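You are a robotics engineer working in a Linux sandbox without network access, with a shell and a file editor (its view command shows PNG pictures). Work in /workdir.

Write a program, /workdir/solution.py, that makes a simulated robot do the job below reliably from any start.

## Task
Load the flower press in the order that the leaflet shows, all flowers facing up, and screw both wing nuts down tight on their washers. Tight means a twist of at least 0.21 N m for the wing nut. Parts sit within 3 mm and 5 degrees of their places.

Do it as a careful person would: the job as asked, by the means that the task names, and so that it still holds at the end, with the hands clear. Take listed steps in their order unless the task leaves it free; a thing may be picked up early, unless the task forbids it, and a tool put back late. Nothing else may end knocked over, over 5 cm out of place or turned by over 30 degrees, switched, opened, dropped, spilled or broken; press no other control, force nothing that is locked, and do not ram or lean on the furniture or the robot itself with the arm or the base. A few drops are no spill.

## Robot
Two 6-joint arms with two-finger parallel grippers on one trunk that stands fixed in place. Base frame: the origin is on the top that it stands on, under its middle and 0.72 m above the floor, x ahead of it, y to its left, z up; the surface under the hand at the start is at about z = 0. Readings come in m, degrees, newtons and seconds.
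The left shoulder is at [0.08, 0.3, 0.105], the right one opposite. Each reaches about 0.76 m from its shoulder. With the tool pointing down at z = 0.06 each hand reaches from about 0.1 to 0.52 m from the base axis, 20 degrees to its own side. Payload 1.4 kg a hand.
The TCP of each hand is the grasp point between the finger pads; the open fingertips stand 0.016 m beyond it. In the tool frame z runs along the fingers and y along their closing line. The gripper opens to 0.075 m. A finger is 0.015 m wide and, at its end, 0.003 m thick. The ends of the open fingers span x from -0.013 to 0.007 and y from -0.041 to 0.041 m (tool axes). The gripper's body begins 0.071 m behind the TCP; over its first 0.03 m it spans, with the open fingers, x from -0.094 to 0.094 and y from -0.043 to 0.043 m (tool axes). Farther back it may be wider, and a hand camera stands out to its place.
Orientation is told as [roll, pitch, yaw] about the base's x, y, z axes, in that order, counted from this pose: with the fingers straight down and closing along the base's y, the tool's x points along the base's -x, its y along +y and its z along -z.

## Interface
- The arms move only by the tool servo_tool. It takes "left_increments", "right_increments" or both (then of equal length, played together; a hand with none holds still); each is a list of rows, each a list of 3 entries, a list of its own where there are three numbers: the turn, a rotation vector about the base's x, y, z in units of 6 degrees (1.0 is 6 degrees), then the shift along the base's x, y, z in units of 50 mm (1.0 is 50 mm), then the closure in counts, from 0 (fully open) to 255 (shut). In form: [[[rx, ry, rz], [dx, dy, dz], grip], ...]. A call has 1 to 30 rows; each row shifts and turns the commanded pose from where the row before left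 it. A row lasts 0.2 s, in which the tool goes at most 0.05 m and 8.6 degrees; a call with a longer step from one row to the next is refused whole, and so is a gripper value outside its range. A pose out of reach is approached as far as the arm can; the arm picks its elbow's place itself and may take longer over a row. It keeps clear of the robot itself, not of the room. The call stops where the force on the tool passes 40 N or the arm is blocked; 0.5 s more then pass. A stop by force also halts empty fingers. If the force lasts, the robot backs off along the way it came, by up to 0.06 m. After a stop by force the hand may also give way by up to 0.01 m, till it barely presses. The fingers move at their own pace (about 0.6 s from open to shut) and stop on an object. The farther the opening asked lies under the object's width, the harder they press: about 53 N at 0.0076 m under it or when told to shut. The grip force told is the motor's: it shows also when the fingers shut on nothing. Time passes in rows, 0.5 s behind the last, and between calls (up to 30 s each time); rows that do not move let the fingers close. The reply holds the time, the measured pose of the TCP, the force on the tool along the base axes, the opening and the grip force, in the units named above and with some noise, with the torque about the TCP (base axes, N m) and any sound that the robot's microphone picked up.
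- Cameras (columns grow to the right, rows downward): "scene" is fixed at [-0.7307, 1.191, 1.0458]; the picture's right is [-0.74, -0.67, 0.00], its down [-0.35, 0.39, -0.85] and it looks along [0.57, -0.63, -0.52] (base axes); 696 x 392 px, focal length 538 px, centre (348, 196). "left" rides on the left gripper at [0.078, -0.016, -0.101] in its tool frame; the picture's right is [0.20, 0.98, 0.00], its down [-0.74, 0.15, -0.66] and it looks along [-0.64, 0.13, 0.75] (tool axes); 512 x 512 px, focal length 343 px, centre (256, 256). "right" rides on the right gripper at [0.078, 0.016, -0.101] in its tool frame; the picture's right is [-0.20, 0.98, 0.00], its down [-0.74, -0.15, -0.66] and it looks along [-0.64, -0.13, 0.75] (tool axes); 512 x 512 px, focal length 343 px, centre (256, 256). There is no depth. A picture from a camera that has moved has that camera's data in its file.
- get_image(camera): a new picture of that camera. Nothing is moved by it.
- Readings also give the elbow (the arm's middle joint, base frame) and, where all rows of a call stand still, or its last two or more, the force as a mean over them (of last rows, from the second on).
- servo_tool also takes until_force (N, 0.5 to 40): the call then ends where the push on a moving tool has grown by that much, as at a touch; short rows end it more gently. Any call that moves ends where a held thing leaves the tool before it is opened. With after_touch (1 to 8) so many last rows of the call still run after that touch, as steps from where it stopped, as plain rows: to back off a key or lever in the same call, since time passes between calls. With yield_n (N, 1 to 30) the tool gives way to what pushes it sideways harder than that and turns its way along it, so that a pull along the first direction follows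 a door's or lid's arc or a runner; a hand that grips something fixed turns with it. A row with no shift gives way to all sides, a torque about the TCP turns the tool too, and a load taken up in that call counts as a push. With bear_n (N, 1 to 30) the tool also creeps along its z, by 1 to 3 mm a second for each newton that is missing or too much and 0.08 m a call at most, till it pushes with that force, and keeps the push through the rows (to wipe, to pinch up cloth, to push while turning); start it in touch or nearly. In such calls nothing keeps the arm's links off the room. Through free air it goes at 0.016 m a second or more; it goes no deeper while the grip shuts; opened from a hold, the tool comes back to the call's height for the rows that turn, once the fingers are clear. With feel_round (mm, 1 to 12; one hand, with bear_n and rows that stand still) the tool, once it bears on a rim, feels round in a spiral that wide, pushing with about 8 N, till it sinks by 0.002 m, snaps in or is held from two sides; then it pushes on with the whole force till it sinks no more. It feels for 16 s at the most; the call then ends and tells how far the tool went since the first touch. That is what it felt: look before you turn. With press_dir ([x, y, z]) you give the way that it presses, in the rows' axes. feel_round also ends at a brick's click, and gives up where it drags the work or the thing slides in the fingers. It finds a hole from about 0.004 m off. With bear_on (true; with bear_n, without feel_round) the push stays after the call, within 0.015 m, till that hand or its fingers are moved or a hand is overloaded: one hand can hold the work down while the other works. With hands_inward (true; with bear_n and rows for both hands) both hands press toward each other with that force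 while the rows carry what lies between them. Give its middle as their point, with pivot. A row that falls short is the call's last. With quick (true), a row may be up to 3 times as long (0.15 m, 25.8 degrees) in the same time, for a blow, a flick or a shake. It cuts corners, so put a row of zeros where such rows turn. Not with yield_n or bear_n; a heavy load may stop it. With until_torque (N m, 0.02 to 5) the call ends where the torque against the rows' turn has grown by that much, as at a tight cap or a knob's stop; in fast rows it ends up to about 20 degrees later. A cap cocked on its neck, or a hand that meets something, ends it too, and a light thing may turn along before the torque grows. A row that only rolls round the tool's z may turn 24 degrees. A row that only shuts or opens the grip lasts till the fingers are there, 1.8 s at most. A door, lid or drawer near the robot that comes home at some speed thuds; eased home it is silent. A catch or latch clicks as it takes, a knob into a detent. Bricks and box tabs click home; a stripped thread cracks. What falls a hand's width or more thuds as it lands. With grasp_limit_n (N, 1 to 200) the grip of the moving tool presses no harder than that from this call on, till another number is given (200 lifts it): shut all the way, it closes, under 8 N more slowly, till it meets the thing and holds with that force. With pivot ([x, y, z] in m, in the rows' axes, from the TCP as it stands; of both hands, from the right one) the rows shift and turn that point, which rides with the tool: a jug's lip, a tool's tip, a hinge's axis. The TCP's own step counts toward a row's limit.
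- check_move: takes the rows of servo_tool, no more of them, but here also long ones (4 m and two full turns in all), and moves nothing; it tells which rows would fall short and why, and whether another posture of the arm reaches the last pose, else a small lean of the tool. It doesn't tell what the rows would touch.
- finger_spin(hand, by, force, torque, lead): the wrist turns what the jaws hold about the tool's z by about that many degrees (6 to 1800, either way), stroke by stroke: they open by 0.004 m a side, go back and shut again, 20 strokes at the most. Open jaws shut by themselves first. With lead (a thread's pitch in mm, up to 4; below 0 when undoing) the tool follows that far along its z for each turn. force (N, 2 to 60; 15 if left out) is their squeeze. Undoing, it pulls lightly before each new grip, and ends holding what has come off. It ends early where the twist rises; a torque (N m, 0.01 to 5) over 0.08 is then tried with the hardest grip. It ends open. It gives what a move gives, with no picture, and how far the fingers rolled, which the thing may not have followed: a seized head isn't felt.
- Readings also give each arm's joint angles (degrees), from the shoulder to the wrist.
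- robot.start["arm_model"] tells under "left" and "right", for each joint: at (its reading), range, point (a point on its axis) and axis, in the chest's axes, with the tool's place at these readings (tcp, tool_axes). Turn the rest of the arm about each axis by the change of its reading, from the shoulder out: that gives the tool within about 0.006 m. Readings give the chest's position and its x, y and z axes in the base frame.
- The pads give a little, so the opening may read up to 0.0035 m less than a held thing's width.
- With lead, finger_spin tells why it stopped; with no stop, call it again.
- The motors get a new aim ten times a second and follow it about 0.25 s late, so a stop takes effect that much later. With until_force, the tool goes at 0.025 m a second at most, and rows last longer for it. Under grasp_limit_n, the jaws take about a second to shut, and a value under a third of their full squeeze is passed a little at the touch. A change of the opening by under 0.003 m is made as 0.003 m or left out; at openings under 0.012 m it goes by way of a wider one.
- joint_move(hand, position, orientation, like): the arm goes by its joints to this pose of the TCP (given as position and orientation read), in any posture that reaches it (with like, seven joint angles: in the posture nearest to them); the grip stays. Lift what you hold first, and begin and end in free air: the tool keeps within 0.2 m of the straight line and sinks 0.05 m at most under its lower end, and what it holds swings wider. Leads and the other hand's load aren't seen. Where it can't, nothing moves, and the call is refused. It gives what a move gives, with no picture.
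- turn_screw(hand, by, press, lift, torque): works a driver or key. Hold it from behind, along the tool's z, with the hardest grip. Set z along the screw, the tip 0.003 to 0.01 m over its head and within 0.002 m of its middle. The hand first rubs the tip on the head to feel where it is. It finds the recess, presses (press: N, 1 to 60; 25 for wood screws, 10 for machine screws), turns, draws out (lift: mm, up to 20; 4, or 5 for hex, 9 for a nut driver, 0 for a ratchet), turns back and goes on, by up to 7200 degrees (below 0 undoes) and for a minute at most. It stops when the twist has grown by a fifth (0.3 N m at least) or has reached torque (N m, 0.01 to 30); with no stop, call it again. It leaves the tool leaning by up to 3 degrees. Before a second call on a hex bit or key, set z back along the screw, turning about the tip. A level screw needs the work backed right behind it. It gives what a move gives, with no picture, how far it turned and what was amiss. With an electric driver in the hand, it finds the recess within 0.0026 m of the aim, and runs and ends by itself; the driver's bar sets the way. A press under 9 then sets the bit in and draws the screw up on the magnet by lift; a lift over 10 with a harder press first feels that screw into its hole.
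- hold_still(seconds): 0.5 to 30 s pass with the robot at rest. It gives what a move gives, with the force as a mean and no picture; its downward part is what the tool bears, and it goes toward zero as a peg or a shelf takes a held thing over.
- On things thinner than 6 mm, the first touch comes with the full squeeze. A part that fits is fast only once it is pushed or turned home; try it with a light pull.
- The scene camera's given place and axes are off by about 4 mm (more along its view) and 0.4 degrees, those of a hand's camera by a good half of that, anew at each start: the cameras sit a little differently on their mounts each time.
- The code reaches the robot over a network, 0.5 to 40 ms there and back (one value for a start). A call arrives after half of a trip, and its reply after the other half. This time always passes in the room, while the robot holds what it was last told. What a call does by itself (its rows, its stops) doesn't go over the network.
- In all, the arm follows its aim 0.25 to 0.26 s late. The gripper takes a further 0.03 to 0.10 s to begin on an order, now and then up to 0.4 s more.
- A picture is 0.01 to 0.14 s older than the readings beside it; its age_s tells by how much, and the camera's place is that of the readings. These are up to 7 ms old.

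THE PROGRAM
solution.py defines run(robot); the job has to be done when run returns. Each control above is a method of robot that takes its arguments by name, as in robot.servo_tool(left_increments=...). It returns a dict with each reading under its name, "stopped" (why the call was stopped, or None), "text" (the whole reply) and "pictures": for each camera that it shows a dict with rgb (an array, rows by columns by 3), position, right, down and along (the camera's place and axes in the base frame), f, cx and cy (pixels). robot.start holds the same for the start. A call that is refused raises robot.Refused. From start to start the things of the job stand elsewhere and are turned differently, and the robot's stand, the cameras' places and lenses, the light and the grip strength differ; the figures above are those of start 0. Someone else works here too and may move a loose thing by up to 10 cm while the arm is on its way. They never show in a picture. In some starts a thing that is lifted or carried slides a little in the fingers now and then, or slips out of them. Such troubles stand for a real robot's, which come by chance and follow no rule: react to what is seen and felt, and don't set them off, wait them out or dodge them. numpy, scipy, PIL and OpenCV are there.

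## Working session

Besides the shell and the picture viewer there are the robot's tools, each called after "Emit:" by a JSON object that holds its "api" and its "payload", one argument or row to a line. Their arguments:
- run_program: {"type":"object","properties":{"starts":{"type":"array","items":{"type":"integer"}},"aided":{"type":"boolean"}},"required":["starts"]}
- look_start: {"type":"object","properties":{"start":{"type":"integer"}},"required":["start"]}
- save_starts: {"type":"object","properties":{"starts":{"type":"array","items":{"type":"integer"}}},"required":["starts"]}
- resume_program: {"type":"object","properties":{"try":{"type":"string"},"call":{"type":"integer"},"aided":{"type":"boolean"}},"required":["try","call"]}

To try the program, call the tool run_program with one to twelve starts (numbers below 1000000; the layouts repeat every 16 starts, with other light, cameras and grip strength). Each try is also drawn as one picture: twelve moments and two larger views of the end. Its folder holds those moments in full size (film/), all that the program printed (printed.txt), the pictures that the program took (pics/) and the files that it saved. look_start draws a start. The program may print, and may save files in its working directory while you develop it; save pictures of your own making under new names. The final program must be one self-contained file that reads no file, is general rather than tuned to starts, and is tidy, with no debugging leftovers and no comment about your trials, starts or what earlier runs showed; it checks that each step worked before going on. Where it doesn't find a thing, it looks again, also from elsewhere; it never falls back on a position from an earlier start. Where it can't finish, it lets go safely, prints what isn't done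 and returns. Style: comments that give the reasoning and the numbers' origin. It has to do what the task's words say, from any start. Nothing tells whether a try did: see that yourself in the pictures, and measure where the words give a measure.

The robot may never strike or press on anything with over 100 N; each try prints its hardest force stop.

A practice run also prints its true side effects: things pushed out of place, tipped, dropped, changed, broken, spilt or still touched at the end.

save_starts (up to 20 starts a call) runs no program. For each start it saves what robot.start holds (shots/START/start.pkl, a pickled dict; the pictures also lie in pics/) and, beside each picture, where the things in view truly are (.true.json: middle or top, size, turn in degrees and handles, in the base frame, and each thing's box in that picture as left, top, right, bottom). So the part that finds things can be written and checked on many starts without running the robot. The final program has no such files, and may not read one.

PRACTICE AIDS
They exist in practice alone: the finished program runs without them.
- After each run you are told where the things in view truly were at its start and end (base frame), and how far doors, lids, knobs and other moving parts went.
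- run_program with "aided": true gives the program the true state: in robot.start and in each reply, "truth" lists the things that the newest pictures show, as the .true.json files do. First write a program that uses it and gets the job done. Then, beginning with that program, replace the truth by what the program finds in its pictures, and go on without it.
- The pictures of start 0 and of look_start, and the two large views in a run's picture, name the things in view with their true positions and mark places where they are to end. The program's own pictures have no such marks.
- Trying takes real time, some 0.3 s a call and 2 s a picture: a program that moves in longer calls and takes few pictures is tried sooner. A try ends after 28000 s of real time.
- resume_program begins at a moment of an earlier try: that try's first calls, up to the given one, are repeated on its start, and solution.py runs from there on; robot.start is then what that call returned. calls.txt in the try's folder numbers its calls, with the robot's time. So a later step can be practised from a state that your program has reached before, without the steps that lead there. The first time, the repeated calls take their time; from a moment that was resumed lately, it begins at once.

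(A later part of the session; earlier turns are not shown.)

```bash
cd /workdir/dev; cat p4_arm.py
```

```text
# ---------------------------------------------------------------------------
# The arms
# ---------------------------------------------------------------------------

class Trouble(Exception):
    """A step has failed in a way that its own retries could not put right."""


class Lost(Trouble):
    """A part is not where it was believed to be, in the hand or on the table."""

    def __init__(self, part, what):
        super().__init__(f"the {part.name} {what}")
        self.part = part


MAX_OPENING = 0.075
JOINT_MARGIN = 3.0               # degrees
CARRY_HEIGHT = 0.095             # of the TCP: a held part then clears the bolts by 20 mm
HOVER = 0.020                    # the last look before a grip is taken from this far above it
CLEAR_OF_MAST = 0.18             # from this x on, in the base frame, the hand may stand at any yaw
UPRIGHT_REACH = 0.38             # farther from the shoulder, the wrist can't keep the hand upright
BODY_ROW = 385                   # from this row on, a hand's camera sees the gripper's body
TURNING = [0, 1, 3, 4, 5, 6]     # the third of the seven listed joints is a dummy
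# How far each joint usually stays behind its aim through friction, in degrees.
STICTION = np.radians([0.06, 0.18, 0.16, 0.42, 0.46, 0.58])
WRIST = np.arange(6) > 2
# The left hand camera in its tool's frame, as the pictures tell it; the right one is its mirror image.
LEFT_CAMERA = frame(np.array([[0.2028, -0.7385, -0.6430], [0.9792, 0.1530, 0.1332], [0.0, -0.6566, 0.7542]]),
                    [0.0782, -0.0162, -0.1010])

# What stands between the motors' readings and the true pose: usual value and spread of each figure.
OFFSET, PLAY, SAG, MOUNT, FOOT = (slice(6 * k, 6 * k + 6) for k in range(5))
FAULT_MEAN = np.r_[np.zeros(6),                                        # the joints' zeros
                   np.radians([-0.12, -0.04, 0, -0.04, -0.05, -0.08]),  # slack in the gears
                   np.radians([0, 1.6, 0, 5.5, 6.5, 0]),                # sag, per metre of lever
                   np.zeros(6),                                        # the camera on its mount
                   np.radians([0, -0.9, 0]), 0, 0, 0]                  # the arm's foot against the mat
FAULT_SPREAD = np.r_[np.radians([2.0, 2.0, 2.5, 3.0, 3.0, 4.0]), np.radians([0.04] * 6),
                     np.radians([0.01, 1.5, 2.0, 2.0, 2.0, 2.0]), np.radians([0.25] * 3), [0.05 * MM] * 3,
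                     np.radians([0.5, 0.5, 2.0]), 0.025, 0.025, 0.006]
UNEXPLAINED = np.r_[np.radians([0.12] * 3), [0.4 * MM] * 3]   # what these figures leave over


class Kinematics:
    """One arm's joints as the robot describes them, in the base frame."""

    def __init__(self, model, chest):
        self.rest = np.radians(np.array(model["at"])[TURNING])
        self.limits = np.radians(np.array(model["range"])[TURNING])
        self.limits[2, 0] = np.radians(32)   # with the elbow straighter than this, the hand wobbles
        self.points = carry(chest, np.array(model["point"])[TURNING])
        self.axes = unit(np.array(model["axis"])[TURNING] @ chest[:3, :3].T)
        self.tool = chest @ frame(Rotation.from_matrix(np.array(model["tool_axes"]).T).as_matrix(), model["tcp"])

    @staticmethod
    def chain(points, axes, angles):
        """Turns each joint by its angle. Returns the last link's motion and the moved joints."""
        motion, new_points, new_axes = np.eye(4), [], []
        for point, axis, angle in zip(points, axes, angles):
            new_points.append(motion[:3, :3] @ point + motion[:3, 3])
            new_axes.append(motion[:3, :3] @ axis)
            rot = rotation(axis * angle)
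            motion = motion @ frame(rot, point - rot @ point)
        return motion, np.array(new_points), np.array(new_axes)

    def forward(self, joints):
        motion, points, axes = self.chain(self.points, self.axes, joints - self.rest)
        return motion @ self.tool, points, axes

    @staticmethod
    def jacobian(points, axes, pivot):
        return np.c_[axes, np.cross(axes, pivot - points)].T

    def solve(self, goal, seed):
        """The joint angles for a pose, in the posture of seed, and whether they reach it."""
        joints = seed.copy()
        scale = np.r_[[0.2] * 3, 1, 1, 1]
        for _ in range(60):
            tool, points, axes = self.forward(joints)
            miss = twist_between(tool, goal) * scale
            if np.linalg.norm(miss) < 0.05 * MM:
                break
            jac = self.jacobian(points, axes, tool[:3, 3]) * scale[:, None]
            step = np.linalg.solve(jac.T @ jac + 1e-5 * np.eye(6), jac.T @ miss)
            joints += step / max(1.0, np.abs(step).max() / 0.35)
        joints[5] = wrap(joints[5], 2 * np.pi)
        return joints, np.linalg.norm(miss) < MM

    def slack(self, joints):
        """Degrees to the nearest joint limit."""
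        return np.degrees(np.minimum(joints - self.limits[:, 0], self.limits[:, 1] - joints).min())


class Arm:
    """One arm, driven in true poses in the mat's frame. Every picture of the grid is a measurement
    of where the hand really is; from these it keeps learning how the readings err."""

    def __init__(self, robot, hand, mat):
        self.robot, self.hand = robot, hand
        self.side = 1 if hand == "left" else -1
        self.to_mat = inverse(mat)
        start = robot.start
        self.kin = Kinematics(start["arm_model"][hand],
                              frame(np.array(start["chest axes"]).T, start["chest position"]))
        mirror = np.diag([1.0, self.side, 1.0, 1.0])
        self.mount = mirror @ LEFT_CAMERA @ np.diag([self.side, 1.0, 1.0, 1.0])
        self.faults = FAULT_MEAN.copy()
        self.fixes = []              # the measurements so far
        self.last_fix = None         # (told pose, what the model left unexplained there)
        self.seen_mount = self.mount # the mount as the fingertips in the pictures show it
        self.tip_views = []
        self.grip = 0
        self.load = None             # the part in the hand
        self.play = np.zeros(6)      # on which side of its slack each joint lies, -1 to 1
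        self.told = None
        self.take(start)
        self.aim = self.told         # the commanded pose

    # -- readings ------------------------------------------------------------

    def take(self, reply):
        self.reply = reply
        told = frame(Rotation.from_euler("xyz", reply[self.hand + "_orientation"], degrees=True).as_matrix()
                     @ FINGERS_DOWN, reply[self.hand + "_position"])
        joints = np.radians(np.array(reply[self.hand + "_joint angles"])[TURNING])
        if self.told is not None:
            moved = joints - self.joints
            if np.abs(moved).max() < np.radians(3):   # the pose is told more finely than the angles
                moved = np.linalg.solve(self.jacobian(), twist_between(self.told, told))
            self.play = np.clip(self.play + moved / np.radians(0.15), -1, 1)
        self.told, self.joints = told, joints
        self.opening = reply[self.hand + "_gripper_width"]
        self.squeeze = reply[self.hand + "_finger_force"]
        self.force = self.to_mat[:3, :3] @ reply[self.hand + "_force"]
        self.torque = self.to_mat[:3, :3] @ reply[self.hand + "_wrist_torque"]
        return reply

    def distance(self, spot):
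        """From the shoulder's upright axis."""
        return np.linalg.norm((carry(self.to_mat, self.kin.points[0]) - spot)[:2])

    def jacobian(self):
        return self.kin.jacobian(*self.kin.forward(self.joints)[1:], self.told[:3, 3])

    # -- from readings to true poses -----------------------------------------

    def posture(self, joints, play):
        """The joints' places and axes, and the levers on which the arm's weight acts at them."""
        tool, points, axes = self.kin.forward(joints)
        hand = (points[5] + tool[:3, 3]) / 2
        weights_at = np.array([hand, 0.3 * points[2] + 0.35 * (points[3] + hand), (points[3] + hand) / 2,
                               hand, hand, hand])
        return points, axes, (np.cross(weights_at - points, -EZ) * axes).sum(1), play

    def distortion(self, posture):
        """The motion that takes a told pose to the true one, and the true joints."""
        points, axes, levers, play = posture
        errors = self.faults[OFFSET] + self.faults[PLAY] * play + self.faults[SAG] * levers
        motion, points, axes = self.kin.chain(points, axes, errors)
        foot = self.to_mat @ twisted(self.faults[FOOT], self.kin.points[0])
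        return foot @ motion, carry(foot, points), axes @ foot[:3, :3].T

    @property
    def camera(self):
        """The camera's true pose in the tool's frame."""
        return twisted(self.faults[MOUNT], TIP * EZ) @ self.seen_mount

    def refit(self):
        """Gauss-Newton on all measurements, the newer ones counting more."""
        for _ in range(4 if len(self.fixes) < 4 else 1):
            normal = np.diag(FAULT_SPREAD ** -2.0)
            slope = normal @ (FAULT_MEAN - self.faults)
            for age, (told, posture, seen, information) in enumerate(reversed(self.fixes[-60:])):
                motion, points, axes = self.distortion(posture)
                camera = motion @ told @ self.camera
                joints = self.kin.jacobian(points, axes, camera[:3, 3])
                foot = twist_moved(camera[:3, 3] - points[0]) @ np.kron(np.eye(2), self.to_mat[:3, :3])
                tool = motion @ told
                mount = twist_moved(camera[:3, 3] - carry(tool, TIP * EZ)) @ np.kron(np.eye(2), tool[:3, :3])
                jac = np.hstack([joints, joints * posture[3], joints * posture[2], mount, foot])
                miss = twist_between(camera, seen)
                weight = information / (1 + age / 15)
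                if len(self.fixes) > 4:
                    weight = weight / (1 + miss @ information @ miss / 40)
                normal += jac.T @ weight @ jac
                slope += jac.T @ weight @ miss
            self.faults = self.faults + np.linalg.solve(normal, slope)

    def find_fingertips(self, picture):
        """The camera sits up to 5 mm off its told place. The open fingertips in its pictures show
        where; several pictures are used, since a dark background can hide a dark finger."""
        view = View(picture)
        view.pose = self.mount
        self.tip_views.append(view)
        guesses = [shift(x, 0, z) for x in (-2.5 * MM, 2.5 * MM) for z in (-2.5 * MM, 2.5 * MM)]
        fit = best_fit(finger_shape(self.opening, [(0, 2)]), guesses, self.tip_views,
                       [0, 0, 0.3] + [4 * MM] * 3, (8, 5, 3, 2, 1.5, 1.5),
                       ignore=lambda points, *_: points[:, 2] < points[:, 2].max() - 8 * MM)
        self.seen_mount = inverse(fit.pose) @ self.mount

    def correction(self, told):
        """Close to where the last picture was taken, what the model left over there still applies."""
        if self.last_fix is None:
            return np.eye(4)
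        there, leftover, pivot = self.last_fix
        away = twist_between(there, told)
        share = np.exp(-np.sum(away[3:] ** 2) / 0.08 ** 2 - np.sum(away[:3] ** 2) / np.radians(50) ** 2)
        return twisted(leftover * share, pivot)

    @property
    def pose(self):
        """The tool's true pose now."""
        return self.correction(self.told) @ self.distortion(self.posture(self.joints, self.play))[0] @ self.told

    def told_for(self, goal, seed=None):
        """The reading at which the tool truly is at goal, its joint angles, and if it is in reach."""
        told = self.told @ inverse(self.pose) @ goal
        joints = seed = self.joints if seed is None else seed
        for _ in range(3):
            joints, reached = self.kin.solve(told, joints)
            play = np.clip(self.play + (joints - seed) / np.radians(0.15), -1, 1)
            told = inverse(self.correction(told) @ self.distortion(self.posture(joints, play))[0]) @ goal
        return told, joints, reached

    def room(self, goal):
        """Degrees to the nearest joint limit at goal; negative if it is out of reach."""
        _, joints, reached = self.told_for(goal)
        return self.kin.slack(joints) if reached else -90.0

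    def look(self, afresh=False):
        """A new picture, with its true pose if enough of the grid shows in it. With afresh, the pose
        is found without trusting the model, which needs the kit as it is laid out at first."""
        picture = self.robot.get_image(camera=self.hand)["pictures"][self.hand]
        if len(self.tip_views) < 5 and self.opening > MAX_OPENING - MM:
            self.find_fingertips(picture)
        view = View(picture)
        told = view.told @ inverse(self.mount)
        posture = self.posture(self.joints, self.play)
        view.tool = self.correction(told) @ self.distortion(posture)[0] @ told
        view.pose = view.tool @ self.camera
        view.clear &= ~grown(finger_shape(self.opening).mask(view, view.tool), 3)
        view.clear[BODY_ROW:] = False
        grid = GridLines(view)
        if afresh:
            found = grid.search(view.pose)
            found = found and grid.right_square(found[0])
        else:
            found = grid.fit(view.pose) or len(grid.pixels) > 800 and grid.search(view.pose)
        if found:
            seen, information = found
            view.surprise = twist_between(view.pose, seen)
            self.fixes.append((told, posture, seen,
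                               np.linalg.inv(np.linalg.inv(information) + np.diag(UNEXPLAINED ** 2))))
            self.refit()
            expected = self.distortion(posture)[0] @ told @ self.camera
            # Where little of the grid shows, the model has its say in the directions that it leaves open.
            prior = np.diag((2 * UNEXPLAINED) ** -2.0)
            leftover = np.linalg.solve(information + prior, information @ twist_between(expected, seen))
            self.last_fix = (told, leftover, expected[:3, 3])
            view.pose = twisted(leftover, expected[:3, 3]) @ expected
            view.tool = view.pose @ inverse(self.camera)
        return view

    # -- motion --------------------------------------------------------------

    def row(self, before, aim):
        step = twist_between(before, aim)
        return [(np.degrees(step[:3]) / 6).tolist(), (step[3:] / 0.05).tolist(), self.grip]

    def play_rows(self, aims, **options):
        rows = [self.row(*pair) for pair in zip([self.aim] + aims, aims)]
        try:
            reply = self.take(self.robot.servo_tool(**{self.hand + "_increments": rows}, **options))
        except self.robot.Refused as refusal:
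            raise Trouble(f"a move of the {self.hand} arm was refused: {refusal}") from refusal
        short = "out of reach" in reply["text"]
        self.aim = self.told if reply["stopped"] or short else aims[-1]
        if short and apart(self.told, aims[-1]) > 0.02:
            raise Trouble(f"the {self.hand} arm cannot follow its path")
        return reply["stopped"]

    @property
    def holds(self):
        return self.squeeze > 1.0 and self.opening > 3 * MM

    def send(self, aims, **options):
        """Plays a list of aims (told poses) as rows. Returns why it stopped early, or None."""
        for first in range(0, len(aims), 30):
            stopped = self.play_rows(aims[first:first + 30], **options)
            if self.load and (stopped or not self.holds):
                self.play_rows([self.aim] * 4)   # empty fingers go on closing
                if not self.holds:
                    part, self.load = self.load, None
                    part.pose = self.pose @ part.in_hand
                    raise Lost(part, f"has slipped out of the {self.hand} hand")
            if stopped:
                return stopped
        return None

    def line_to(self, aim, joints, pace):
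        """Aims along a straight line, easing in and out, with the wrist turning the way its range allows."""
        start, by_joints = self.aim, np.degrees((joints - self.joints)[[0, 5]] @ self.kin.axes[[0, 5], 2])
        yaw = by_joints + wrap(tool_yaw(aim) - tool_yaw(start) - by_joints)
        lean = rotation_vector((turn(EZ, yaw) @ start)[:3, :3].T @ aim[:3, :3])
        way = aim[:3, 3] - start[:3, 3]
        span = max(np.linalg.norm(way) / min(pace * 0.2, 0.045), (abs(yaw) + np.degrees(np.linalg.norm(lean))) / 8)
        count = int(np.ceil(span - 1e-6))
        shares = np.r_[0.5, np.ones(count - 1), 0.5] if count > 1 else np.ones(1)
        return [shift(way * share) @ turn(EZ, yaw * share, start[:3, 3]) @ start @ frame(rotation(lean * share))
                for share in np.cumsum(shares) / shares.sum()]

    def move(self, goal, pace=0.2, rest=1, **options):
        """Straight to a true pose at pace m/s."""
        told, joints, reached = self.told_for(goal)
        if not reached or self.kin.slack(joints) < 0:
            raise Trouble(f"the {self.hand} hand does not reach {np.round(goal[:3, 3], 3)}")
        return self.steer(told, joints, pace, rest, **options)

    def steer(self, told, joints, pace, rest, **options):
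        """Straight to a told pose. Each joint is aimed past its goal by what friction will keep it
        behind, which brings the hand within a millimetre or two."""
        jac = self.kin.jacobian(*self.kin.forward(joints)[1:], told[:3, 3])
        wanted = joints - self.joints
        if np.abs(wanted).max() < np.radians(3):
            wanted = np.linalg.solve(jac, twist_between(self.told, told))
        # A wrist joint that sticks can't make a very small step: the first three joints make up for it.
        idle = WRIST & (np.abs(wanted) < STICTION / 2)
        change = np.where(idle, -wanted, 0)
        change[:3] = -np.linalg.solve(jac[3:, :3], jac[3:] @ change)
        behind = np.clip(np.linalg.solve(self.jacobian(), twist_between(self.told, self.aim)), -0.01, 0.01)
        kept = np.where(WRIST, 0.5 * idle, 0.55 ** len(self.line_to(told, joints, pace)))
        lead = np.clip((wanted + change) * np.where(WRIST, 2, 0.35), -STICTION, STICTION) + kept * behind
        aim = twisted(jac @ (change + lead), told[:3, 3]) @ told
        stopped = self.send(self.line_to(aim, joints, pace) + [aim] * rest, **options)
        if stopped and not options:
            raise Trouble(f"the {self.hand} arm was stopped: {stopped}")
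        if not stopped:
            # The robot's record of its aim drifts from ours, by some hundredths of a millimetre a call.
            self.aim = twisted(-np.clip(twist_between(self.told, told) / 4, -UNEXPLAINED, UNEXPLAINED), aim[:3, 3]) @ aim
        return stopped

    def settle(self, goal, points=TIP * EZ, level=0.5 * MM, height=0.8 * MM, tries=12):
        """Every move scatters by about 0.7 mm, so try again until the given points of the tool are
        within level of their goal sideways and within height of it vertically."""
        for attempt in range(tries + 1):
            off = np.atleast_2d(carry(self.pose, points) - carry(goal, points))
            miss = max(np.linalg.norm(off[:, :2], axis=1).max() / level, np.abs(off[:, 2]).max() / height)
            if miss < 1 + 0.05 * attempt or attempt == tries:
                return miss
            self.move(goal, 0.05)

    def follow(self, goals, **options):
        """Through a chain of true poses, one to a row, with leads as in move."""
        aims, before, lead = [], self.joints, np.zeros(6)
        for goal in goals:
            told, joints, _ = self.told_for(goal, before)
            lead = np.clip(lead + 2 * (joints - before), -STICTION, STICTION)
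            jac = self.kin.jacobian(*self.kin.forward(joints)[1:], told[:3, 3])
            aims.append(twisted(jac @ lead, told[:3, 3]) @ told)
            before = joints
        return self.send(aims, **options)

    def over(self, pose):
        """The pose from which the hand goes down to a pose: at carrying height and about upright, clear
        of the robot's mast, and nearer to the shoulder if the wrist can't stay upright so far out."""
        pitch = np.clip(np.degrees(np.arctan2(-pose[2, 0], -pose[2, 2])), -10, 30)
        lean, height = tool_pose(np.zeros(3), tool_yaw(pose), pitch), max(CARRY_HEIGHT, pose[2, 3])
        if self.load:
            height = max(height, BOLT_TOP + 0.016 - self.load.corners(lean @ self.load.in_hand)[:, 2].min())
        spot = carry(inverse(self.to_mat), pose[:3, 3])
        spot[0] = max(spot[0], CLEAR_OF_MAST)
        out = (spot - self.kin.points[0]) * [1, 1, 0]
        poses = [shift(carry(self.to_mat, spot - back * unit(out))[:2], height) @ lean
                 for back in np.arange(0, max(np.linalg.norm(out) - 0.3, MM), 0.03)]
        return next((over for over in poses if self.room(over) > JOINT_MARGIN), poses[0])

    def way_up(self, pose):
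        """The poses by which the hand leaves a pose: first straight up, if it is to go sideways or right itself."""
        over = self.over(pose)
        aside = apart(shift(0, 0, over[2, 3] - pose[2, 3]) @ pose, over) > 0.012
        return [shift(0, 0, HOVER) @ pose] * bool(aside and pose[2, 3] < CARRY_HEIGHT - HOVER) + [over]

    def rise(self):
        way = self.way_up(self.pose)
        if apart(self.pose, way[-1]) > 8 * MM:
            for pose in way:
                self.move(pose, 0.1, rest=0)

    def travel(self, goal):
        """Up, across and down to goal."""
        if apart(shift(0, 0, goal[2, 3] - self.pose[2, 3]) @ self.pose, goal) > 0.012:
            self.rise()
            over = self.over(goal)
            if apart(over, goal) > 8 * MM:
                self.move(over, rest=0)
        self.move(goal, 0.1 if goal[2, 3] < CARRY_HEIGHT - 5 * MM else 0.2)

    def swing(self, degrees):
        """To the posture that it had at the start, swung outward about the shoulder."""
        joints = self.kin.rest + np.radians(degrees * self.side * np.sign(self.kin.axes[0, 2])) * np.eye(6)[0]
        told = self.kin.forward(joints)[0]
        if apart(self.told, told) > 0.01:
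            self.steer(told, joints, 0.2, 0)

    def follows(self, poses):
        """Whether the robot itself finds the way through these poses clear of its own body."""
        aims = [self.aim] + [self.told_for(pose)[0] for pose in self.way_up(self.pose) + poses]
        rows = [self.row(*pair) for pair in zip(aims, aims[1:])]
        return "fall short" not in self.robot.check_move(**{self.hand + "_increments": rows})["text"]

    def aim_opening(self, opening):
        """Sets the opening that the fingers go to during the next rows."""
        self.grip = int(round(np.clip(255 * (1 - opening / MAX_OPENING), 0, 255)))

    def set_opening(self, opening, **options):
        self.aim_opening(opening)
        self.send([self.aim], **options)
```

```bash
cd /workdir/dev; cat p5s_find.py
```

```text
# ---------------------------------------------------------------------------
# Finding the parts anywhere in a picture
# ---------------------------------------------------------------------------

class TopView:
    """What a picture shows of a level plane, seen from straight above. Rows go along x."""

    def __init__(self, view, height, cell, reach=0.36):
        self.cell = cell
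        middle = view.on_plane([256, 170], height)[:2]
        middle = view.eye[:2] + (middle - view.eye[:2]) / max(1, np.linalg.norm(middle - view.eye[:2]) / 0.15)
        steps = np.arange(-reach, reach, cell)
        self.spots = np.stack(np.broadcast_arrays(middle[0] + steps[:, None], middle[1] + steps, height), -1)
        pixels = view.project(self.spots)
        self.seen = view.shows(pixels) & (np.linalg.norm(self.spots - view.eye, axis=-1) < 0.42)
        rows, cols = (np.flatnonzero(self.seen.any(axis)) for axis in (1, 0))
        box = np.s_[rows.min(initial=len(steps) - 2):rows.max(initial=1) + 1,
                    cols.min(initial=len(steps) - 2):cols.max(initial=1) + 1]
        self.spots, self.seen = self.spots[box], self.seen[box]
        self.level = np.log(np.nan_to_num(sample(view.smooth, pixels[box])) + 20)
        self.slopes = np.stack([cv2.Sobel(self.level, -1, *order) / 8 for order in ((0, 1), (1, 0))], -1)

    def edges(self, normal):
        """From 0 to 1: how clearly there is an edge across this direction."""
        across = np.linalg.norm(self.slopes @ normal, axis=-1)
        along = np.linalg.norm(self.slopes @ [-normal[1], normal[0]], axis=-1)
        excess = np.maximum(across - 2 * along, 0)
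        return (excess / (excess + 0.06) * grown(self.seen, -1)).astype(np.float32)

    def mean(self, values, points):
        """For each cell, the mean of values at these offsets from it; less where few of them are seen."""
        cells = np.round(np.asarray(points)[:, :2] / self.cell).astype(int)
        size = np.abs(cells).max()
        kernel = np.zeros((2 * size + 1,) * 2, np.float32)
        np.add.at(kernel, tuple((cells + size).T), 1)
        total, count = (cv2.filter2D(layer.astype(np.float32), -1, kernel, borderType=cv2.BORDER_CONSTANT)
                        for layer in (values, self.seen))
        return np.maximum(total, 0) / (count + 0.2 * len(cells))

    def peaks(self, score, least, apart):
        """The cells of the best scores, best first."""
        top = cv2.dilate(score, np.ones((2 * int(apart / self.cell) + 1,) * 2, np.uint8))
        return sorted(zip(*np.nonzero((score >= top) & (score > least))), key=lambda cell: -score[cell])


# The print on the blotters and the lid, in cells of 2 mm: three bunches, each of a large blossom and two small ones.
PRINTED = np.stack(np.broadcast_arrays(np.arange(-68, 69, 2)[:, None], np.arange(-22, 23, 2), 0), -1) * MM
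BLOSSOMS = np.any([np.linalg.norm(PRINTED / MM - [bunch + x, y, 0], axis=-1) < radius for bunch in (-44.5, 0, 44.5)
                   for x, y, radius in ((0, 11.5, 8.3), (-12.7, 0, 6), (12.7, 0, 6))], 0)


def print_on(view, pose):
    """Which strip lies at pose, or None if none clearly does, and its pose with the blossoms toward +y.
    Only fine detail is judged, so the light's colour and the hand's soft shadows drop out."""
    pixels = view.project(carry(pose, PRINTED))
    shown = view.shows(pixels)
    if shown.mean() < 0.25:
        return None, pose

    def detail(layers, cells):
        weight, *totals = (cv2.GaussianBlur(np.float32(layer * shown), (0, 0), cells, borderType=cv2.BORDER_CONSTANT)
                           for layer in (1, *layers))
        return (layers - np.array(totals) / (weight + 1e-6))[:, shown]

    levels = np.moveaxis(np.log(np.nan_to_num(sample(view.smooth, pixels)) + 5), 2, 0)
    seen = detail(levels, 3)
    likeness = unit(detail(np.array([BLOSSOMS, BLOSSOMS[::-1, ::-1]]), 3)) @ -seen.T / np.linalg.norm(seen)
    way = np.linalg.norm(likeness, axis=1).argmax()
    if np.linalg.norm(likeness[way]) > 0.28:   # this correlation stays under 0.2 on a pad, and is 0.4 to 0.8 on a print
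        name = max(BLOTTERS, key=lambda name: BLOTTERS[name] @ likeness[way])
        return "lid" if likeness[way].sum() < 0 else name, pose @ turn(EZ, 180 * way)
    # A pad is smooth: it has up to 0.047 of this, the grain of the base 0.08, a print that is out of place 0.1.
    return "pad" if np.percentile(np.linalg.norm(detail(levels, 1.5), axis=0), 90) < 0.063 else None, pose


def levels_on(view, pose, points):
    """The logarithms of the colours at those points of a part that are in view."""
    pixels = view.project(carry(pose, points))
    return np.log(sample(view.smooth, pixels[view.shows(pixels)]) + 20)


def holes_show(view, pose):
    """Whether a strip's holes are in view where they belong. Its long edges alone would fit anywhere along it."""
    holes = [[levels_on(view, pose, ring(radius * MM, 0, x, count)) for radius, count in ((1.5, 6), (7, 12))]
             for x in (-HOLE_SPAN, HOLE_SPAN)]
    return min(((np.median(around, 0) - np.median(inside, 0)).max() for inside, around in holes
                if len(inside) + len(around) > 15), default=0) > 0.25


def even_margin(view, pose):
    """Whether a strip has one tint all along its edges, as it does unless something covers it."""
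    margin = levels_on(view, pose, [[x, y, 0] for x in np.arange(-0.095, 0.096, 0.01) for y in (-0.024, 0.024)])
    tints = margin - margin.mean(1, keepdims=True)
    return len(margin) > 14 and np.percentile(np.linalg.norm(tints - np.median(tints, 0), axis=1), 80) < 0.22


def is_strip(name, view, fit):
    """Whether a fit is of the strip of this name. A hard shadow may mar a pad's face; then its outline must be good."""
    seen = print_on(view, fit.pose)[0]
    return holes_show(view, fit.pose) and (seen == name or seen is None and name == "pad" and fit.support > 0.55)


def find_strips(view, relief, height):
    """The strips in a picture: rectangles of their size with at least one end in view."""
    top = TopView(view, height, 2 * MM)
    sides = [[[x, y, 0] for x in np.arange(-0.095, 0.096, 0.005)] for y in (-0.0275, 0.0275)]
    ends = [[x, y, 0] for x in (-0.1, 0.1) for y in np.arange(-0.024, 0.025, 0.003)]
    widen = np.ones((3, 3), np.uint8)   # the strip may lie 10 mm above or below the plane
    score, yaws = np.zeros(top.seen.shape, np.float32), np.zeros(top.seen.shape)
    for yaw in range(-90, 90, 3):
        way = turn(EZ, yaw)
        along, across = (cv2.dilate(top.edges(way[:2, axis]), widen) for axis in (0, 1))
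        joint = np.cbrt(np.prod([top.mean(edges, carry(way, points))
                                 for points, edges in ((sides[0], across), (sides[1], across), (ends, along))], 0))
        yaws[joint > score], score = yaw, np.maximum(score, joint)
    found = []
    for cell in top.peaks(score, 0.4, 0.02)[:8]:
        guess = shift(top.spots[cell]) @ turn(EZ, yaws[cell])
        if any(strip.is_at(guess) for strip in found):
            continue
        rough = Fit(SHEET, guess, [view], (3, 3, 3, 4 * MM, 4 * MM, 8 * MM), (10, 8, 6, 4, 2.5, 1.5))
        name, pose = print_on(view, rough.pose)
        if name:
            strip = Strip(name)
            # From afar its height shows poorly: most likely it lies level on what is under it.
            fit = Fit(strip.shape, pose, [view], strip.spread, strip.reaches)
            level = strip.resting(shift(pose[:3, 3]) @ turn(EZ, heading(pose[:3, 0])), relief)
            level[:3, 3] = view.on_plane(view.project(pose[:3, 3]), level[2, 3])
            level = Fit(strip.shape, level, [view], (0.2, 0.2, 3, 4 * MM, 4 * MM, 0.2 * MM), strip.reaches)
            fit = level if level.support > fit.support - 0.08 else fit
            afloat = fit.pose[2, 3] - strip.resting(fit.pose, relief)[2, 3] > 0.012
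            if fit.support > 0.45 and not afloat and holes_show(view, fit.pose) and even_margin(view, fit.pose):
                found.append(strip.seen(fit, view))
    return found


def find_washers(view, relief, height):
    """The washers in a picture: round edges of their size, with a grey face and a hole in the middle."""
    top = TopView(view, height, MM, 0.3)
    edges = {angle: cv2.dilate(top.edges(turn(EZ, angle)[:2, 0]), np.ones((2, 2), np.uint8))
             for angle in range(0, 180, 15)}
    # Lying lower or higher than the plane, it looks smaller or larger in it.
    score = np.max([np.mean([top.mean(edge, carry(turn(EZ, angle), [[radius, 0, 0], [-radius, 0, 0]]))
                             for angle, edge in edges.items()], 0) for radius in (8 * MM, 9 * MM, 10.5 * MM)], 0)
    found = []
    for cell in top.peaks(score, 0.3, 0.01)[:8]:
        washer, pixel = Washer(), view.project(top.spots[cell])
        guess = shift(relief.met(view, pixel, washer.thickness))
        fit = Fit(washer.shape, guess, [view], washer.spread, washer.reaches)
        pixels = view.project(carry(fit.pose, ring(6.2 * MM, 0)))
        face = np.median(np.log(sample(view.smooth, pixels) + 20), 0)
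        if fit.support > 0.5 and view.shows(pixels).all() and np.ptp(face) < 0.3:
            found.append(washer.seen(fit, view))
    return found


def brass_in(top):
    """From 0 to 1 for each cell. The nuts are the only small things that are yellower than what surrounds them,
    and darker in blue. The lid's white blossoms are first painted over, or its wood would count as yellow."""
    _, green, blue = np.moveaxis(top.level, 2, 0)
    disc = cv2.getStructuringElement(cv2.MORPH_ELLIPSE, (23, 23))
    yellow = np.float32(green - 1.25 * blue)
    ground = cv2.morphologyEx(np.where(top.seen, yellow, -9), cv2.MORPH_CLOSE, disc)
    ground = cv2.morphologyEx(np.where(top.seen, ground, 9), cv2.MORPH_OPEN, disc)
    return np.clip((yellow - ground - 0.15) / 0.2, 0, 1) * top.seen * (green - blue > 0.15)


def find_nuts(view, relief, height, views=None, around=None):
    """The wing nuts in a picture, or those around one spot, each fitted to all of views."""
    def silhouette(pose, spot, size):
        out = np.zeros((size, size), np.float32)
        for loop in NUT.hulls(view, pose):
            cells = (view.on_plane(view.project(loop), height) - spot)[:, 1::-1] / MM + size // 2
            cv2.fillConvexPoly(out, np.round(cells).astype(np.int32), 1)
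        return out

    top = TopView(view, height, MM, 0.3)
    brass = brass_in(top)
    score = cv2.GaussianBlur(brass, (0, 0), 7)
    if around is not None:
        score *= np.linalg.norm(top.spots - around, axis=-1) < 0.025
    found = []
    for cell in top.peaks(score, 0.18, 0.012)[:6]:
        nut, spot = Nut(), top.spots[cell]
        middle = relief.met(view, view.project(spot), 7 * MM)
        near = cv2.getRectSubPix(brass, (71, 71), (float(cell[1]), float(cell[0])))
        matches = []
        for tilt in (0,) + Nut.TILTS:
            for yaw in range(0, 360 if tilt else 180, 15):
                pose = nut.resting(shift(middle) @ turn(EZ, yaw) @ turn(EX, tilt) @ shift(0, 0, -8 * MM), relief)
                shadow = silhouette(pose, spot, 49)
                overlap = 2 * cv2.matchTemplate(near, shadow, cv2.TM_CCORR) / (shadow.sum() + near.sum())
                step = np.array(np.unravel_index(overlap.argmax(), overlap.shape)) - 11
                scale = (view.eye[2] - middle[2]) / (view.eye[2] - height)
                matches.append((overlap.max(), shift(step * MM * scale, 0) @ pose))
        matches.sort(key=lambda match: -match[0])
        if matches[0][0] > (0.5 if around is None else 0.3):
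            fit = best_fit(NUT, [pose for _, pose in matches[:8 if around is None else 20]], views or [view],
                           nut.ROUGH, nut.reaches)
            shadow = silhouette(fit.pose, spot, 71)
            # Where edges are many, a wrong fit can have this much support, but then it does not cover brass.
            debug('cand', round(angle_between(fit.pose[:3, 2], EZ)), round(fit.support, 2), round((shadow * near).sum() / shadow.sum(), 2), round(matches[0][0], 2)) if VERBOSE else None
            if fit.support > 0.36 and (shadow * near).sum() > 0.45 * shadow.sum():
                found.append(nut.seen(fit, view))
    return found
```

```bash
cd /workdir/dev; cat p6_job.py
```

```text
# ---------------------------------------------------------------------------
# The workplace: what is where, and taking and laying down any part
# ---------------------------------------------------------------------------

# Where an arm first looks at the mat: x, y, z, yaw and pitch for the left one, mirrored for the right.
# The postures differ widely, so that each joint's error shows, and together they cover the arm's racks.
TOUR = ((-0.04, 0.10, 0.12, -45, 10), (-0.05, 0.20, 0.13, -5, 10), (-0.06, 0.33, 0.13, -10, 10),
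        (-0.04, 0.27, 0.11, -60, 10), (-0.07, 0.24, 0.11, 25, 15), (0.00, 0.14, 0.11, -95, 10),
        (-0.04, 0.15, 0.10, -130, 0), (-0.02, 0.38, 0.11, -40, 20))
STRIPS = {"pad": 4, "pink": 1, "yellow": 1, "purple": 1, "lid": 1}


class Workplace:
    def __init__(self, robot):
        mat = find_mat(View(robot.start["pictures"]["scene"]))
        if mat is None:
            mat = find_mat(View(robot.get_image(camera="scene")["pictures"]["scene"]))
        if mat is None:
            raise Trouble("the mat with the press does not show")
        self.arms = [Arm(robot, hand, mat) for hand in ("left", "right")]
        # The nearer arm works at the press. The other one brings it what it can't reach.
        self.main, self.helper = self.arms[::1 if mat[1, 3] >= 0 else -1]
        self.active = None
        self.press = turn(EZ, -90 * self.main.side)   # x along it, away from the main arm
        self.top = BASE_TOP          # of the stack
        self.fitted = []             # the washers and nuts that are on the bolts
        self.loose = []              # the parts that lie about, as far as they are known
        self.left = dict(STRIPS, **{"washer": 2, "wing nut": 2})   # how many are still to be fitted
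        self.hint = np.zeros(3)      # where a part was last lost
        self.stray = None            # its name, until it has been looked for
        self.mistaken = []           # poses at which a closer look found nothing

    # -- room ----------------------------------------------------------------

    def use(self, arm):
        """Only one arm works at a time. The other waits, swung outward."""
        if arm is not self.active:
            self.park(self.arms[arm is self.arms[0]])
            self.active = arm
        return arm

    def turn_to(self, side):
        """Washers and nuts need an upright hand, so each bolt is served by the nearer arm."""
        self.main, self.helper = sorted(self.arms, key=lambda arm: arm.distance(self.bolt(side)))

    def nearest(self, spot):
        """The arms by their distance from a spot. Changing arms is worth 0.1 m."""
        return sorted(self.arms, key=lambda arm: arm.distance(spot) - 0.1 * (arm is self.active))

    @staticmethod
    def park(arm):
        if arm.fixes:
            arm.rise()
        arm.swing(45)

    def relief(self, without=None, loose=True):
        """What stands on the table. The raised table with the leaflet begins right behind the mat."""
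        things = [block(0, 0, *MAT_HALF, MAT_TOP), block(MAT_HALF[0] + 0.3, 0, 0.3, 0.7, 1.0)]
        things += [block(x, y, 0.003, 0.023, RAIL_TOP) for x in (-0.055, 0.055) for y in RAIL_ROWS]
        things += [ring(5 * MM, PEDESTAL_TOP) + [x, y, 0] for x, y in PEDESTALS]
        things += [carry(self.press, points) for points in (
            block(0, 0, 0.106, 0.034, BASE_TOP), block(0, 0, HALF_LENGTH, 0.028, self.top),
            ring(3 * MM, BOLT_TOP, -HOLE_SPAN), ring(3 * MM, BOLT_TOP, HOLE_SPAN))]
        # The robot's own mast, in three steps, and the feet of its arms.
        own = [ring(0.050, 0.045), ring(0.042, 0.09), ring(0.025, 1.0)]
        own += [points for arm in self.arms for points in (
            ring(0.045, 0.15) + arm.kin.points[0] * [1, 1, 0], block(*arm.kin.points[0, :2], 0.04, 0.1, 0.005))]
        things += [carry(self.main.to_mat, points) for points in own]
        return Relief(things + [part.corners() for part in self.fitted + self.loose * loose if part is not without])

    @staticmethod
    def fits(arm, tool, hand, relief, margin=JOINT_MARGIN):
        """Whether the hand gets down to a pose, clear of its joints' ends and of things."""
        if tool is None or arm.room(tool) < margin:
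            return False
        way = arm.way_up(tool)[::-1] + [tool]
        passed = [between(a, b, share) for a, b in zip(way, way[1:]) for share in (0, 0.25, 0.5, 0.75, 1)]
        return (min(relief.clearance(pose, hand) for pose in passed) > -0.1 * MM
                and min(arm.room(pose) for pose in way) > margin)

    def can_go(self, arm, tool, hand, relief):
        """Likewise, and clear of the robot itself."""
        return self.fits(arm, tool, hand, relief) and self.use(arm).follows(arm.way_up(tool)[::-1] + [tool])

    # -- looking -------------------------------------------------------------

    def calibrate(self, arm):
        """Looks at the mat from each posture of the tour, and again until the arm's model has twice
        foretold where the grid would show to a third of a square. Returns the pictures."""
        views, foretold, relief = [], 0, self.relief()
        self.use(arm)
        for count, (x, y, z, yaw, pitch) in enumerate(TOUR * 2):
            if foretold >= 2 and count >= len(TOUR):
                break
            goal = tool_pose((x, y * arm.side, z), yaw * arm.side, pitch)
            if self.can_go(arm, goal, OPEN_HAND, relief):
                arm.move(goal)
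                view = arm.look(afresh=foretold < 2)
                if view.surprise is not None:
                    foretold += len(arm.fixes) > 2 and np.linalg.norm(view.surprise[3:]) < GRID / 3
                    views.append(view)
        if foretold < 2:
            raise Trouble(f"the {arm.hand} camera does not find its place over the mat")
        return views

    def look_at(self, spot, unlike=(), height=CARRY_HEIGHT + 5 * MM):
        """A picture of a spot from as near as may be, not from the side of the pictures in unlike."""
        relief = self.relief()
        for arm in self.nearest(spot):
            options = []
            for yaw in range(-180, 180, 30):
                # The spot shows above the fingers or, if need be, off to one side or between them.
                for right, down, cost in ((0, -0.42, 0), (-0.37, -0.4, 70), (0.37, -0.4, 70), (0, -0.12, 110)):
                    tool = tool_pose((0, 0, height), yaw, 10)
                    camera = tool @ arm.camera
                    ray = camera[:3, :3] @ [right, down, 1]
                    tool = shift((spot - camera[:3, 3] - ray * (spot[2] - camera[2, 3]) / ray[2])) @ tool
                    if all(angle_between(ray * [1, 1, 0], (spot - view.eye) * [1, 1, 0]) > 55 for view in unlike):
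                        options.append((cost + abs(wrap(yaw - tool_yaw(arm.pose))) / 2, tool))
            for _, tool in sorted(options, key=lambda option: option[0]):
                if self.can_go(arm, tool, OPEN_HAND, relief):
                    arm.aim_opening(MAX_OPENING)
                    arm.travel(tool)
                    return arm.look()
        return None

    def on_press(self, part):
        """Whether a sighting is of something that has been fitted, or of the press's own base.
        A loose strip can hang on one bolt by a hole. It can't hang on both, or be pierced elsewhere."""
        if not isinstance(part, Strip):
            return any(other.name == part.name and other.is_at(part.pose) for other in self.fitted)
        normal, holes = part.pose[:3, 2], 0
        for side in (-1, 1):
            height = (part.pose[:3, 3] - self.bolt(side)) @ normal / normal[2]
            x, y, _ = np.abs(carry(inverse(part.pose), self.bolt(side) + height * EZ))
            if height < BOLT_TOP - 6 * MM and x < HALF_LENGTH and y < part.width / 2:
                holes += 1 if np.hypot(x - HOLE_SPAN, y) < 6 * MM else 2
        return holes > 1

    def note(self, view, name, heights):
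        """Adds what a picture shows of one kind of part to what is known. The better sighting counts."""
        finder = {"washer": find_washers, "wing nut": find_nuts}.get(name, find_strips)
        relief = self.relief(loose=False)
        for part in (part for height in heights for part in finder(view, relief, height)):
            same = [other for other in self.loose if other.name == part.name and (
                other.is_at(part.pose) or STRIPS.get(part.name) == 1) or type(other) is type(part) and apart(
                other.pose, part.pose) < 8 * MM]
            debug('note', part.name, sp(part.pose), round(part.support, 2), round(part.merit), len(same), self.on_press(part))
            if self.left[part.name] and not self.on_press(part) and all(part.merit > other.merit for other in same):
                self.loose = [other for other in self.loose if other not in same] + [part]

    def doubted(self, part):
        return sum(np.linalg.norm(part.pose[:2, 3] - pose[:2, 3]) < 0.012 for pose in self.mistaken)

    def known(self, name):
        """The loose parts of a name: the likeliest first, then those nearest to where one was last."""
        return sorted((part for part in self.loose if part.name == name), key=lambda part: (
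            2 * self.doubted(part) + (part.support < 0.5), np.linalg.norm(part.pose[:2, 3] - self.hint[:2])))

    def search(self, name, count):
        """Looks over the table until count parts of a name are known: outward from where a part was last,
        first the near spots, these again from another side, then likewise the far ones."""
        xs = (-0.03, -0.16) if name in STRIPS else (-0.11, -0.21, 0.04)
        spots = sorted(((x, y, 0.01) for x in xs for y in np.arange(-0.45, 0.46, 0.15)),
                       key=lambda spot: np.linalg.norm(spot - self.hint))
        near, far, earlier = [(*self.hint[:2], 0.01)] + spots[:4], spots[4:], {}
        for spot in near * 2 + far * 2:
            if sum(not self.doubted(part) for part in self.known(name)) >= count:
                break
            view = self.look_at(np.array(spot), earlier.get(spot, ()), 0.125 if name in STRIPS else 0.105)
            if view is not None:
                earlier[spot] = [view]
                # What fell near the press may lie on top of it.
                on_stack = np.linalg.norm(spot) < 0.2 and self.top > 0.025
                self.note(view, name, [0.014, self.top + 4 * MM] if on_stack else [0.014])

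    def find(self, name):
        """A loose part of this name. One that has gone astray is looked for first: it may lie on others."""
        stray, self.stray = self.stray, None
        if stray:
            self.search(stray, min(len(self.known(stray)) + 1, self.left[stray]))
        if stray != name:
            self.search(name, 1)
        if not self.known(name):
            raise Trouble(f"no {name} is to be found")
        return self.known(name)[0]

    def forget(self, part):
        self.loose = [other for other in self.loose if other is not part]
        self.hint = part.pose[:3, 3]

    def fit_bolts(self, view, foot, sides=(-1, 1)):
        """The press's pose, fitted to what shows of its bolts above the height foot."""
        return Fit(bolts_shape(foot + MM, sides), self.press, [view], [0, 0, 0.5, 1.5 * MM, 1.5 * MM, 0],
                   (6, 4, 3, 2, 1.5),
                   ignore=lambda points, pixels, view: ~view.shows(pixels) | (points[:, 2] < foot + 1.5 * MM))

    def measure_press(self, view, sides=(-1, 1)):
        """The base has a millimetre or two of play in its cradle, so the bolts are measured again and again."""
        fit = self.fit_bolts(view, self.top + 2 * MM * bool(self.fitted), sides)
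        debug('press', sp(fit.pose), round(fit.support, 2), [(carry(fit.pose, [s * HOLE_SPAN, 0, 0]) - self.bolt(s))[:2] * 1e3 for s in sides])
        if fit.support > 0.4:
            self.press = fit.pose

    def bolt(self, side):
        return carry(self.press, [side * HOLE_SPAN, 0, 0])

    def press_view(self, aside=0.0):
        """A picture along the press, with both bolts in it."""
        arm = self.use(self.main)
        arm.travel(tool_pose((aside / 4, 0.05 * arm.side, 0.1), (300 * aside - 90) * arm.side, 10))
        return arm.look()

    # -- taking and laying down ----------------------------------------------

    def choose(self, arm, part, grips):
        """The first of these grips that the arm can make, or None."""
        relief = self.relief(without=part)
        for grip in grips:
            tool = grip.tool(relief)
            if self.can_go(arm, tool, grip.hand, relief):
                debug('grip', arm.hand, part.name, grip.exact, grip.pitch, round(tool_yaw(tool)), tool[:3, 3] * 1e3, round(arm.room(tool)))
                return grip
        return None

    def straddle(self, arm, grip):
        """Brings the open fingers down beside a part. Someone may move it meanwhile, so it is looked at
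        from just above, and again when the fingers are down."""
        part, relief = grip.part, self.relief(without=grip.part)
        self.use(arm).aim_opening(grip.opening)
        goal, down = grip.tool(relief), False
        for _ in range(8):
            # Fingertips that rub on the table can't be steered, so they touch it only at the very end.
            lift = max(2.5 * MM - relief.clearance(goal, grip.hand), 0) if down else HOVER
            if down:
                arm.move(shift(0, 0, lift) @ goal, 0.05)
                arm.settle(shift(0, 0, lift) @ goal, level=MM, height=0.6 * MM, tries=5)
            else:
                arm.travel(shift(0, 0, lift) @ goal)
            view = arm.look()
            fit = Fit(part.shape, part.pose, [view], part.spread, part.reaches) if down else part.refit([view])
            debug('down' if down else 'hover', part.name, sp(fit.pose), round(fit.support, 2), show(twist_between(part.pose, fit.pose)), show(twist_between(shift(0, 0, lift) @ goal, arm.pose)), arm.force)
            if down:
                down = fit.support > 0.6 * part.support and np.linalg.norm((fit.pose - part.pose)[:3, 3]) < 4 * MM
                if down and np.linalg.norm((arm.pose - goal)[:2, 3]) < 1.8 * MM:
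                    if lift > 0.5 * MM:
                        arm.move(goal, 0.03)
                    return
                continue
            if fit.support < 0.35 or isinstance(part, Strip) and not is_strip(part.name, view, fit):
                self.mistaken.append(part.pose)
                raise Lost(part, "is not where it was seen")
            before, goal = goal, grip.tool(relief, part.seen(fit, view).pose)
            if goal is None:
                raise Lost(part, "lies with no room for the fingers")
            down = apart(before, goal) < 8 * MM
        raise Trouble(f"the fingers don't get beside the {part.name}")

    def pick(self, arm, grip):
        """Grips a part and lifts it."""
        part = grip.part
        self.straddle(arm, grip)
        arm.set_opening(0, grasp_limit_n=part.squeeze)
        debug('closed', arm.opening, arm.squeeze, arm.force)
        if not (arm.holds and grip.widths[0] < arm.opening < grip.widths[1]):
            arm.set_opening(grip.opening)
            raise Lost(part, f"was missed by the {arm.hand} hand")
        part.in_hand = inverse(arm.pose) @ part.pose
        if grip.exact:
            # While it still rests on something, its height is known, and so its place in the hand shows best.
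            view = arm.look()
            fit = Fit(part.shape, part.pose, [view], [0.5, 0.5, part.spread[2], 2 * MM, 2 * MM, 0.3 * MM], part.reaches)
            debug('gripped', sp(inverse(part.pose) @ fit.pose), round(fit.support, 2), sp(inverse(view.tool) @ fit.pose))
            part.in_hand = inverse(view.tool) @ fit.pose
        arm.load, part.grip = part, grip
        self.forget(part)
        arm.rise()

    def track(self, arm, needed=True):
        """Measures afresh how the part lies in the hand, since it may have slid. Returns its true pose."""
        part, view = arm.load, arm.look()
        guess = view.tool @ part.in_hand
        fit = Fit(part.shape, guess, [view], [0.3] * 3 + [0.2 * MM] * 3, (2.5, 1.5))
        # What slips mostly turns about the line between the fingertips.
        pivot, line = carry(view.tool, (TIP - 4 * MM) * EZ), view.tool[:3, 1]
        guesses = [shift(z * MM * view.tool[:3, 2] + x * MM * view.tool[:3, 0]) @ turn(line, tilt, pivot) @ guess
                   for tilt in (0, -4, 4, -9, 9, -15, 15) for x, z in ((0, 0), (0, 3), (-5, 0), (5, 0))]
        loose = best_fit(part.shape, guesses, [view], part.slip, (8, 6, 4, 2.5, 1.5), 0.52, axes=guess[:3, :3])
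        debug('track', sp(loose.pose), 'slip', sp(inverse(guess) @ loose.pose), round(loose.support, 2), round(fit.support, 2))
        if loose.support > fit.support + 0.05:
            fit = loose
        if fit.support > 0.33:
            part.in_hand = inverse(view.tool) @ fit.pose
        elif needed:
            raise Trouble(f"the {part.name} does not show in the {arm.hand} hand")
        return view.tool @ part.in_hand

    def release(self, arm):
        part, arm.load = arm.load, None
        arm.set_opening(part.grip.opening)
        arm.rise()

    def first_place(self, arm, part, in_hand, places, relief, otherwise=None):
        """The first of these poses of a part to which the arm can bring it."""
        return next((place for place in places
                     if self.can_go(arm, place @ inverse(in_hand), part.grip.hand, relief)), otherwise)

    def lay(self, arm, place):
        """Sets the held part down at a pose."""
        part = arm.load
        arm.travel(shift(0, 0, HOVER) @ place @ inverse(part.in_hand))
        if isinstance(part, Strip):
            self.track(arm, needed=False)
        goal = place @ inverse(part.in_hand)
        goal = shift(0, 0, max(0, -self.relief().clearance(goal, part.grip.hand))) @ goal
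        arm.move(shift(0, 0, 4 * MM) @ goal, 0.05)
        arm.move(goal, 0.03)
        arm.settle(goal, level=2 * MM, height=0.8 * MM, tries=3)
        part.pose, part.support = place, 1.0
        self.loose.append(part)
        self.hint = place[:3, 3]
        self.release(arm)

    def free_places(self, part, pose):
        """Poses in which a part that lay at pose could be laid down, the nearest to the press first:
        level on an empty rack for a strip, else as it lay, turned any way, on a bare part of the mat."""
        relief = self.relief()
        if isinstance(part, Strip):
            way = turn(EZ, 180 * (pose[0, 0] < 0))
            places = [shift(0, row, RAIL_TOP + part.thickness) @ way for row in sorted(RAIL_ROWS, key=abs)]
            return [shift(0, 0, MM) @ place for place in places
                    if part.resting(place, relief)[2, 3] < place[2, 3] + MM]
        spots = sorted(((x, y, 0) for x in (-0.085, 0, 0.08) for y in np.arange(-0.28, 0.281, 0.035)),
                       key=lambda spot: np.hypot(spot[0] + 0.05, spot[1]))
        return (part.resting(shift(spot) @ turn(EZ, yaw) @ shift(-pose[:3, 3]) @ pose, relief, MM) for spot in spots
                if relief.under(np.vstack([ring(radius * MM, 0) for radius in range(0, 27, 3)]) + spot).max() < MAT_TOP + MM
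                for yaw in sorted(range(-180, 180, 30), key=abs))

    def move_part(self, arm, part, suits):
        """Has an arm lay a part down at a free place that suits. Returns whether it found a way to."""
        grip = self.choose(arm, part, part.grips())
        if grip is None:
            return False
        relief, part.grip = self.relief(without=part), grip
        place = self.first_place(arm, part, inverse(grip.tool(relief)) @ part.pose,
                                 filter(suits, self.free_places(part, part.pose)), relief)
        if place is None:
            return False
        debug('move to', sp(place))
        self.pick(arm, grip)
        self.lay(arm, place)
        return True

    def suits_main(self, grips, place, relief):
        """Whether the main arm could take a part from a place by one of these grips, with room to spare."""
        return any(self.fits(self.main, grip.tool(relief, place), grip.hand, relief, 2 * JOINT_MARGIN) for grip in grips)

    def clear_away(self, strip):
        """Moves a strip that is in the way to an empty rack."""
        if not any(self.move_part(arm, strip, lambda place: True) for arm in (self.main, self.helper)):
            raise Lost(strip, "is in the way, and neither hand gets at it")

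    def take(self, part):
        """Takes a strip or a washer with the main arm. If it can't get at it, the other arm brings it nearer."""
        for other in [other for other in self.loose if isinstance(other, Strip) and other is not part]:
            if other.lies_on(part.pose) or other.lies_on(self.press):
                self.clear_away(other)
        def suits(place):
            return self.suits_main(usual, place, self.relief(without=part))

        grips = part.grips()
        usual = grips[:len(grips) // 2]
        grip = self.choose(self.main, part, usual)
        if grip is None:
            if not self.move_part(self.helper, part, suits):
                # The only racks that both arms reach may be taken by strips that are needed later.
                nearest = sorted((other for other in self.loose if isinstance(other, Strip)
                                  and other.pose[1, 3] * self.main.side < 0), key=lambda other: abs(other.pose[1, 3]))
                if nearest and nearest[0] is not part and self.move_part(
                        self.main, nearest[0], lambda place: place[1, 3] * self.main.side > 0):
                    self.move_part(self.helper, part, suits)
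            grip = self.choose(self.main, part, part.grips())
        if grip is None:
            raise Lost(part, "lies where neither hand gets at it")
        self.pick(self.main, grip)

    def recover(self, trouble):
        """After a failed step: nothing in the hands, and the working arm up and out of the way."""
        print(f"Trying again: {trouble}.")
        debug('RECOVER', trouble)
        if isinstance(trouble, Lost):
            self.forget(trouble.part)
            self.stray = trouble.part.name
        arm = self.active
        try:
            arm.rise()
            if arm.load:
                part = arm.load
                lying = arm.pose @ part.in_hand
                place = self.first_place(arm, part, part.in_hand, self.free_places(part, lying), self.relief())
                if place is None:
                    raise Trouble(f"there is no place for the {part.name}")
                self.lay(arm, place)
        except Lost as lost:
            self.recover(lost)
```

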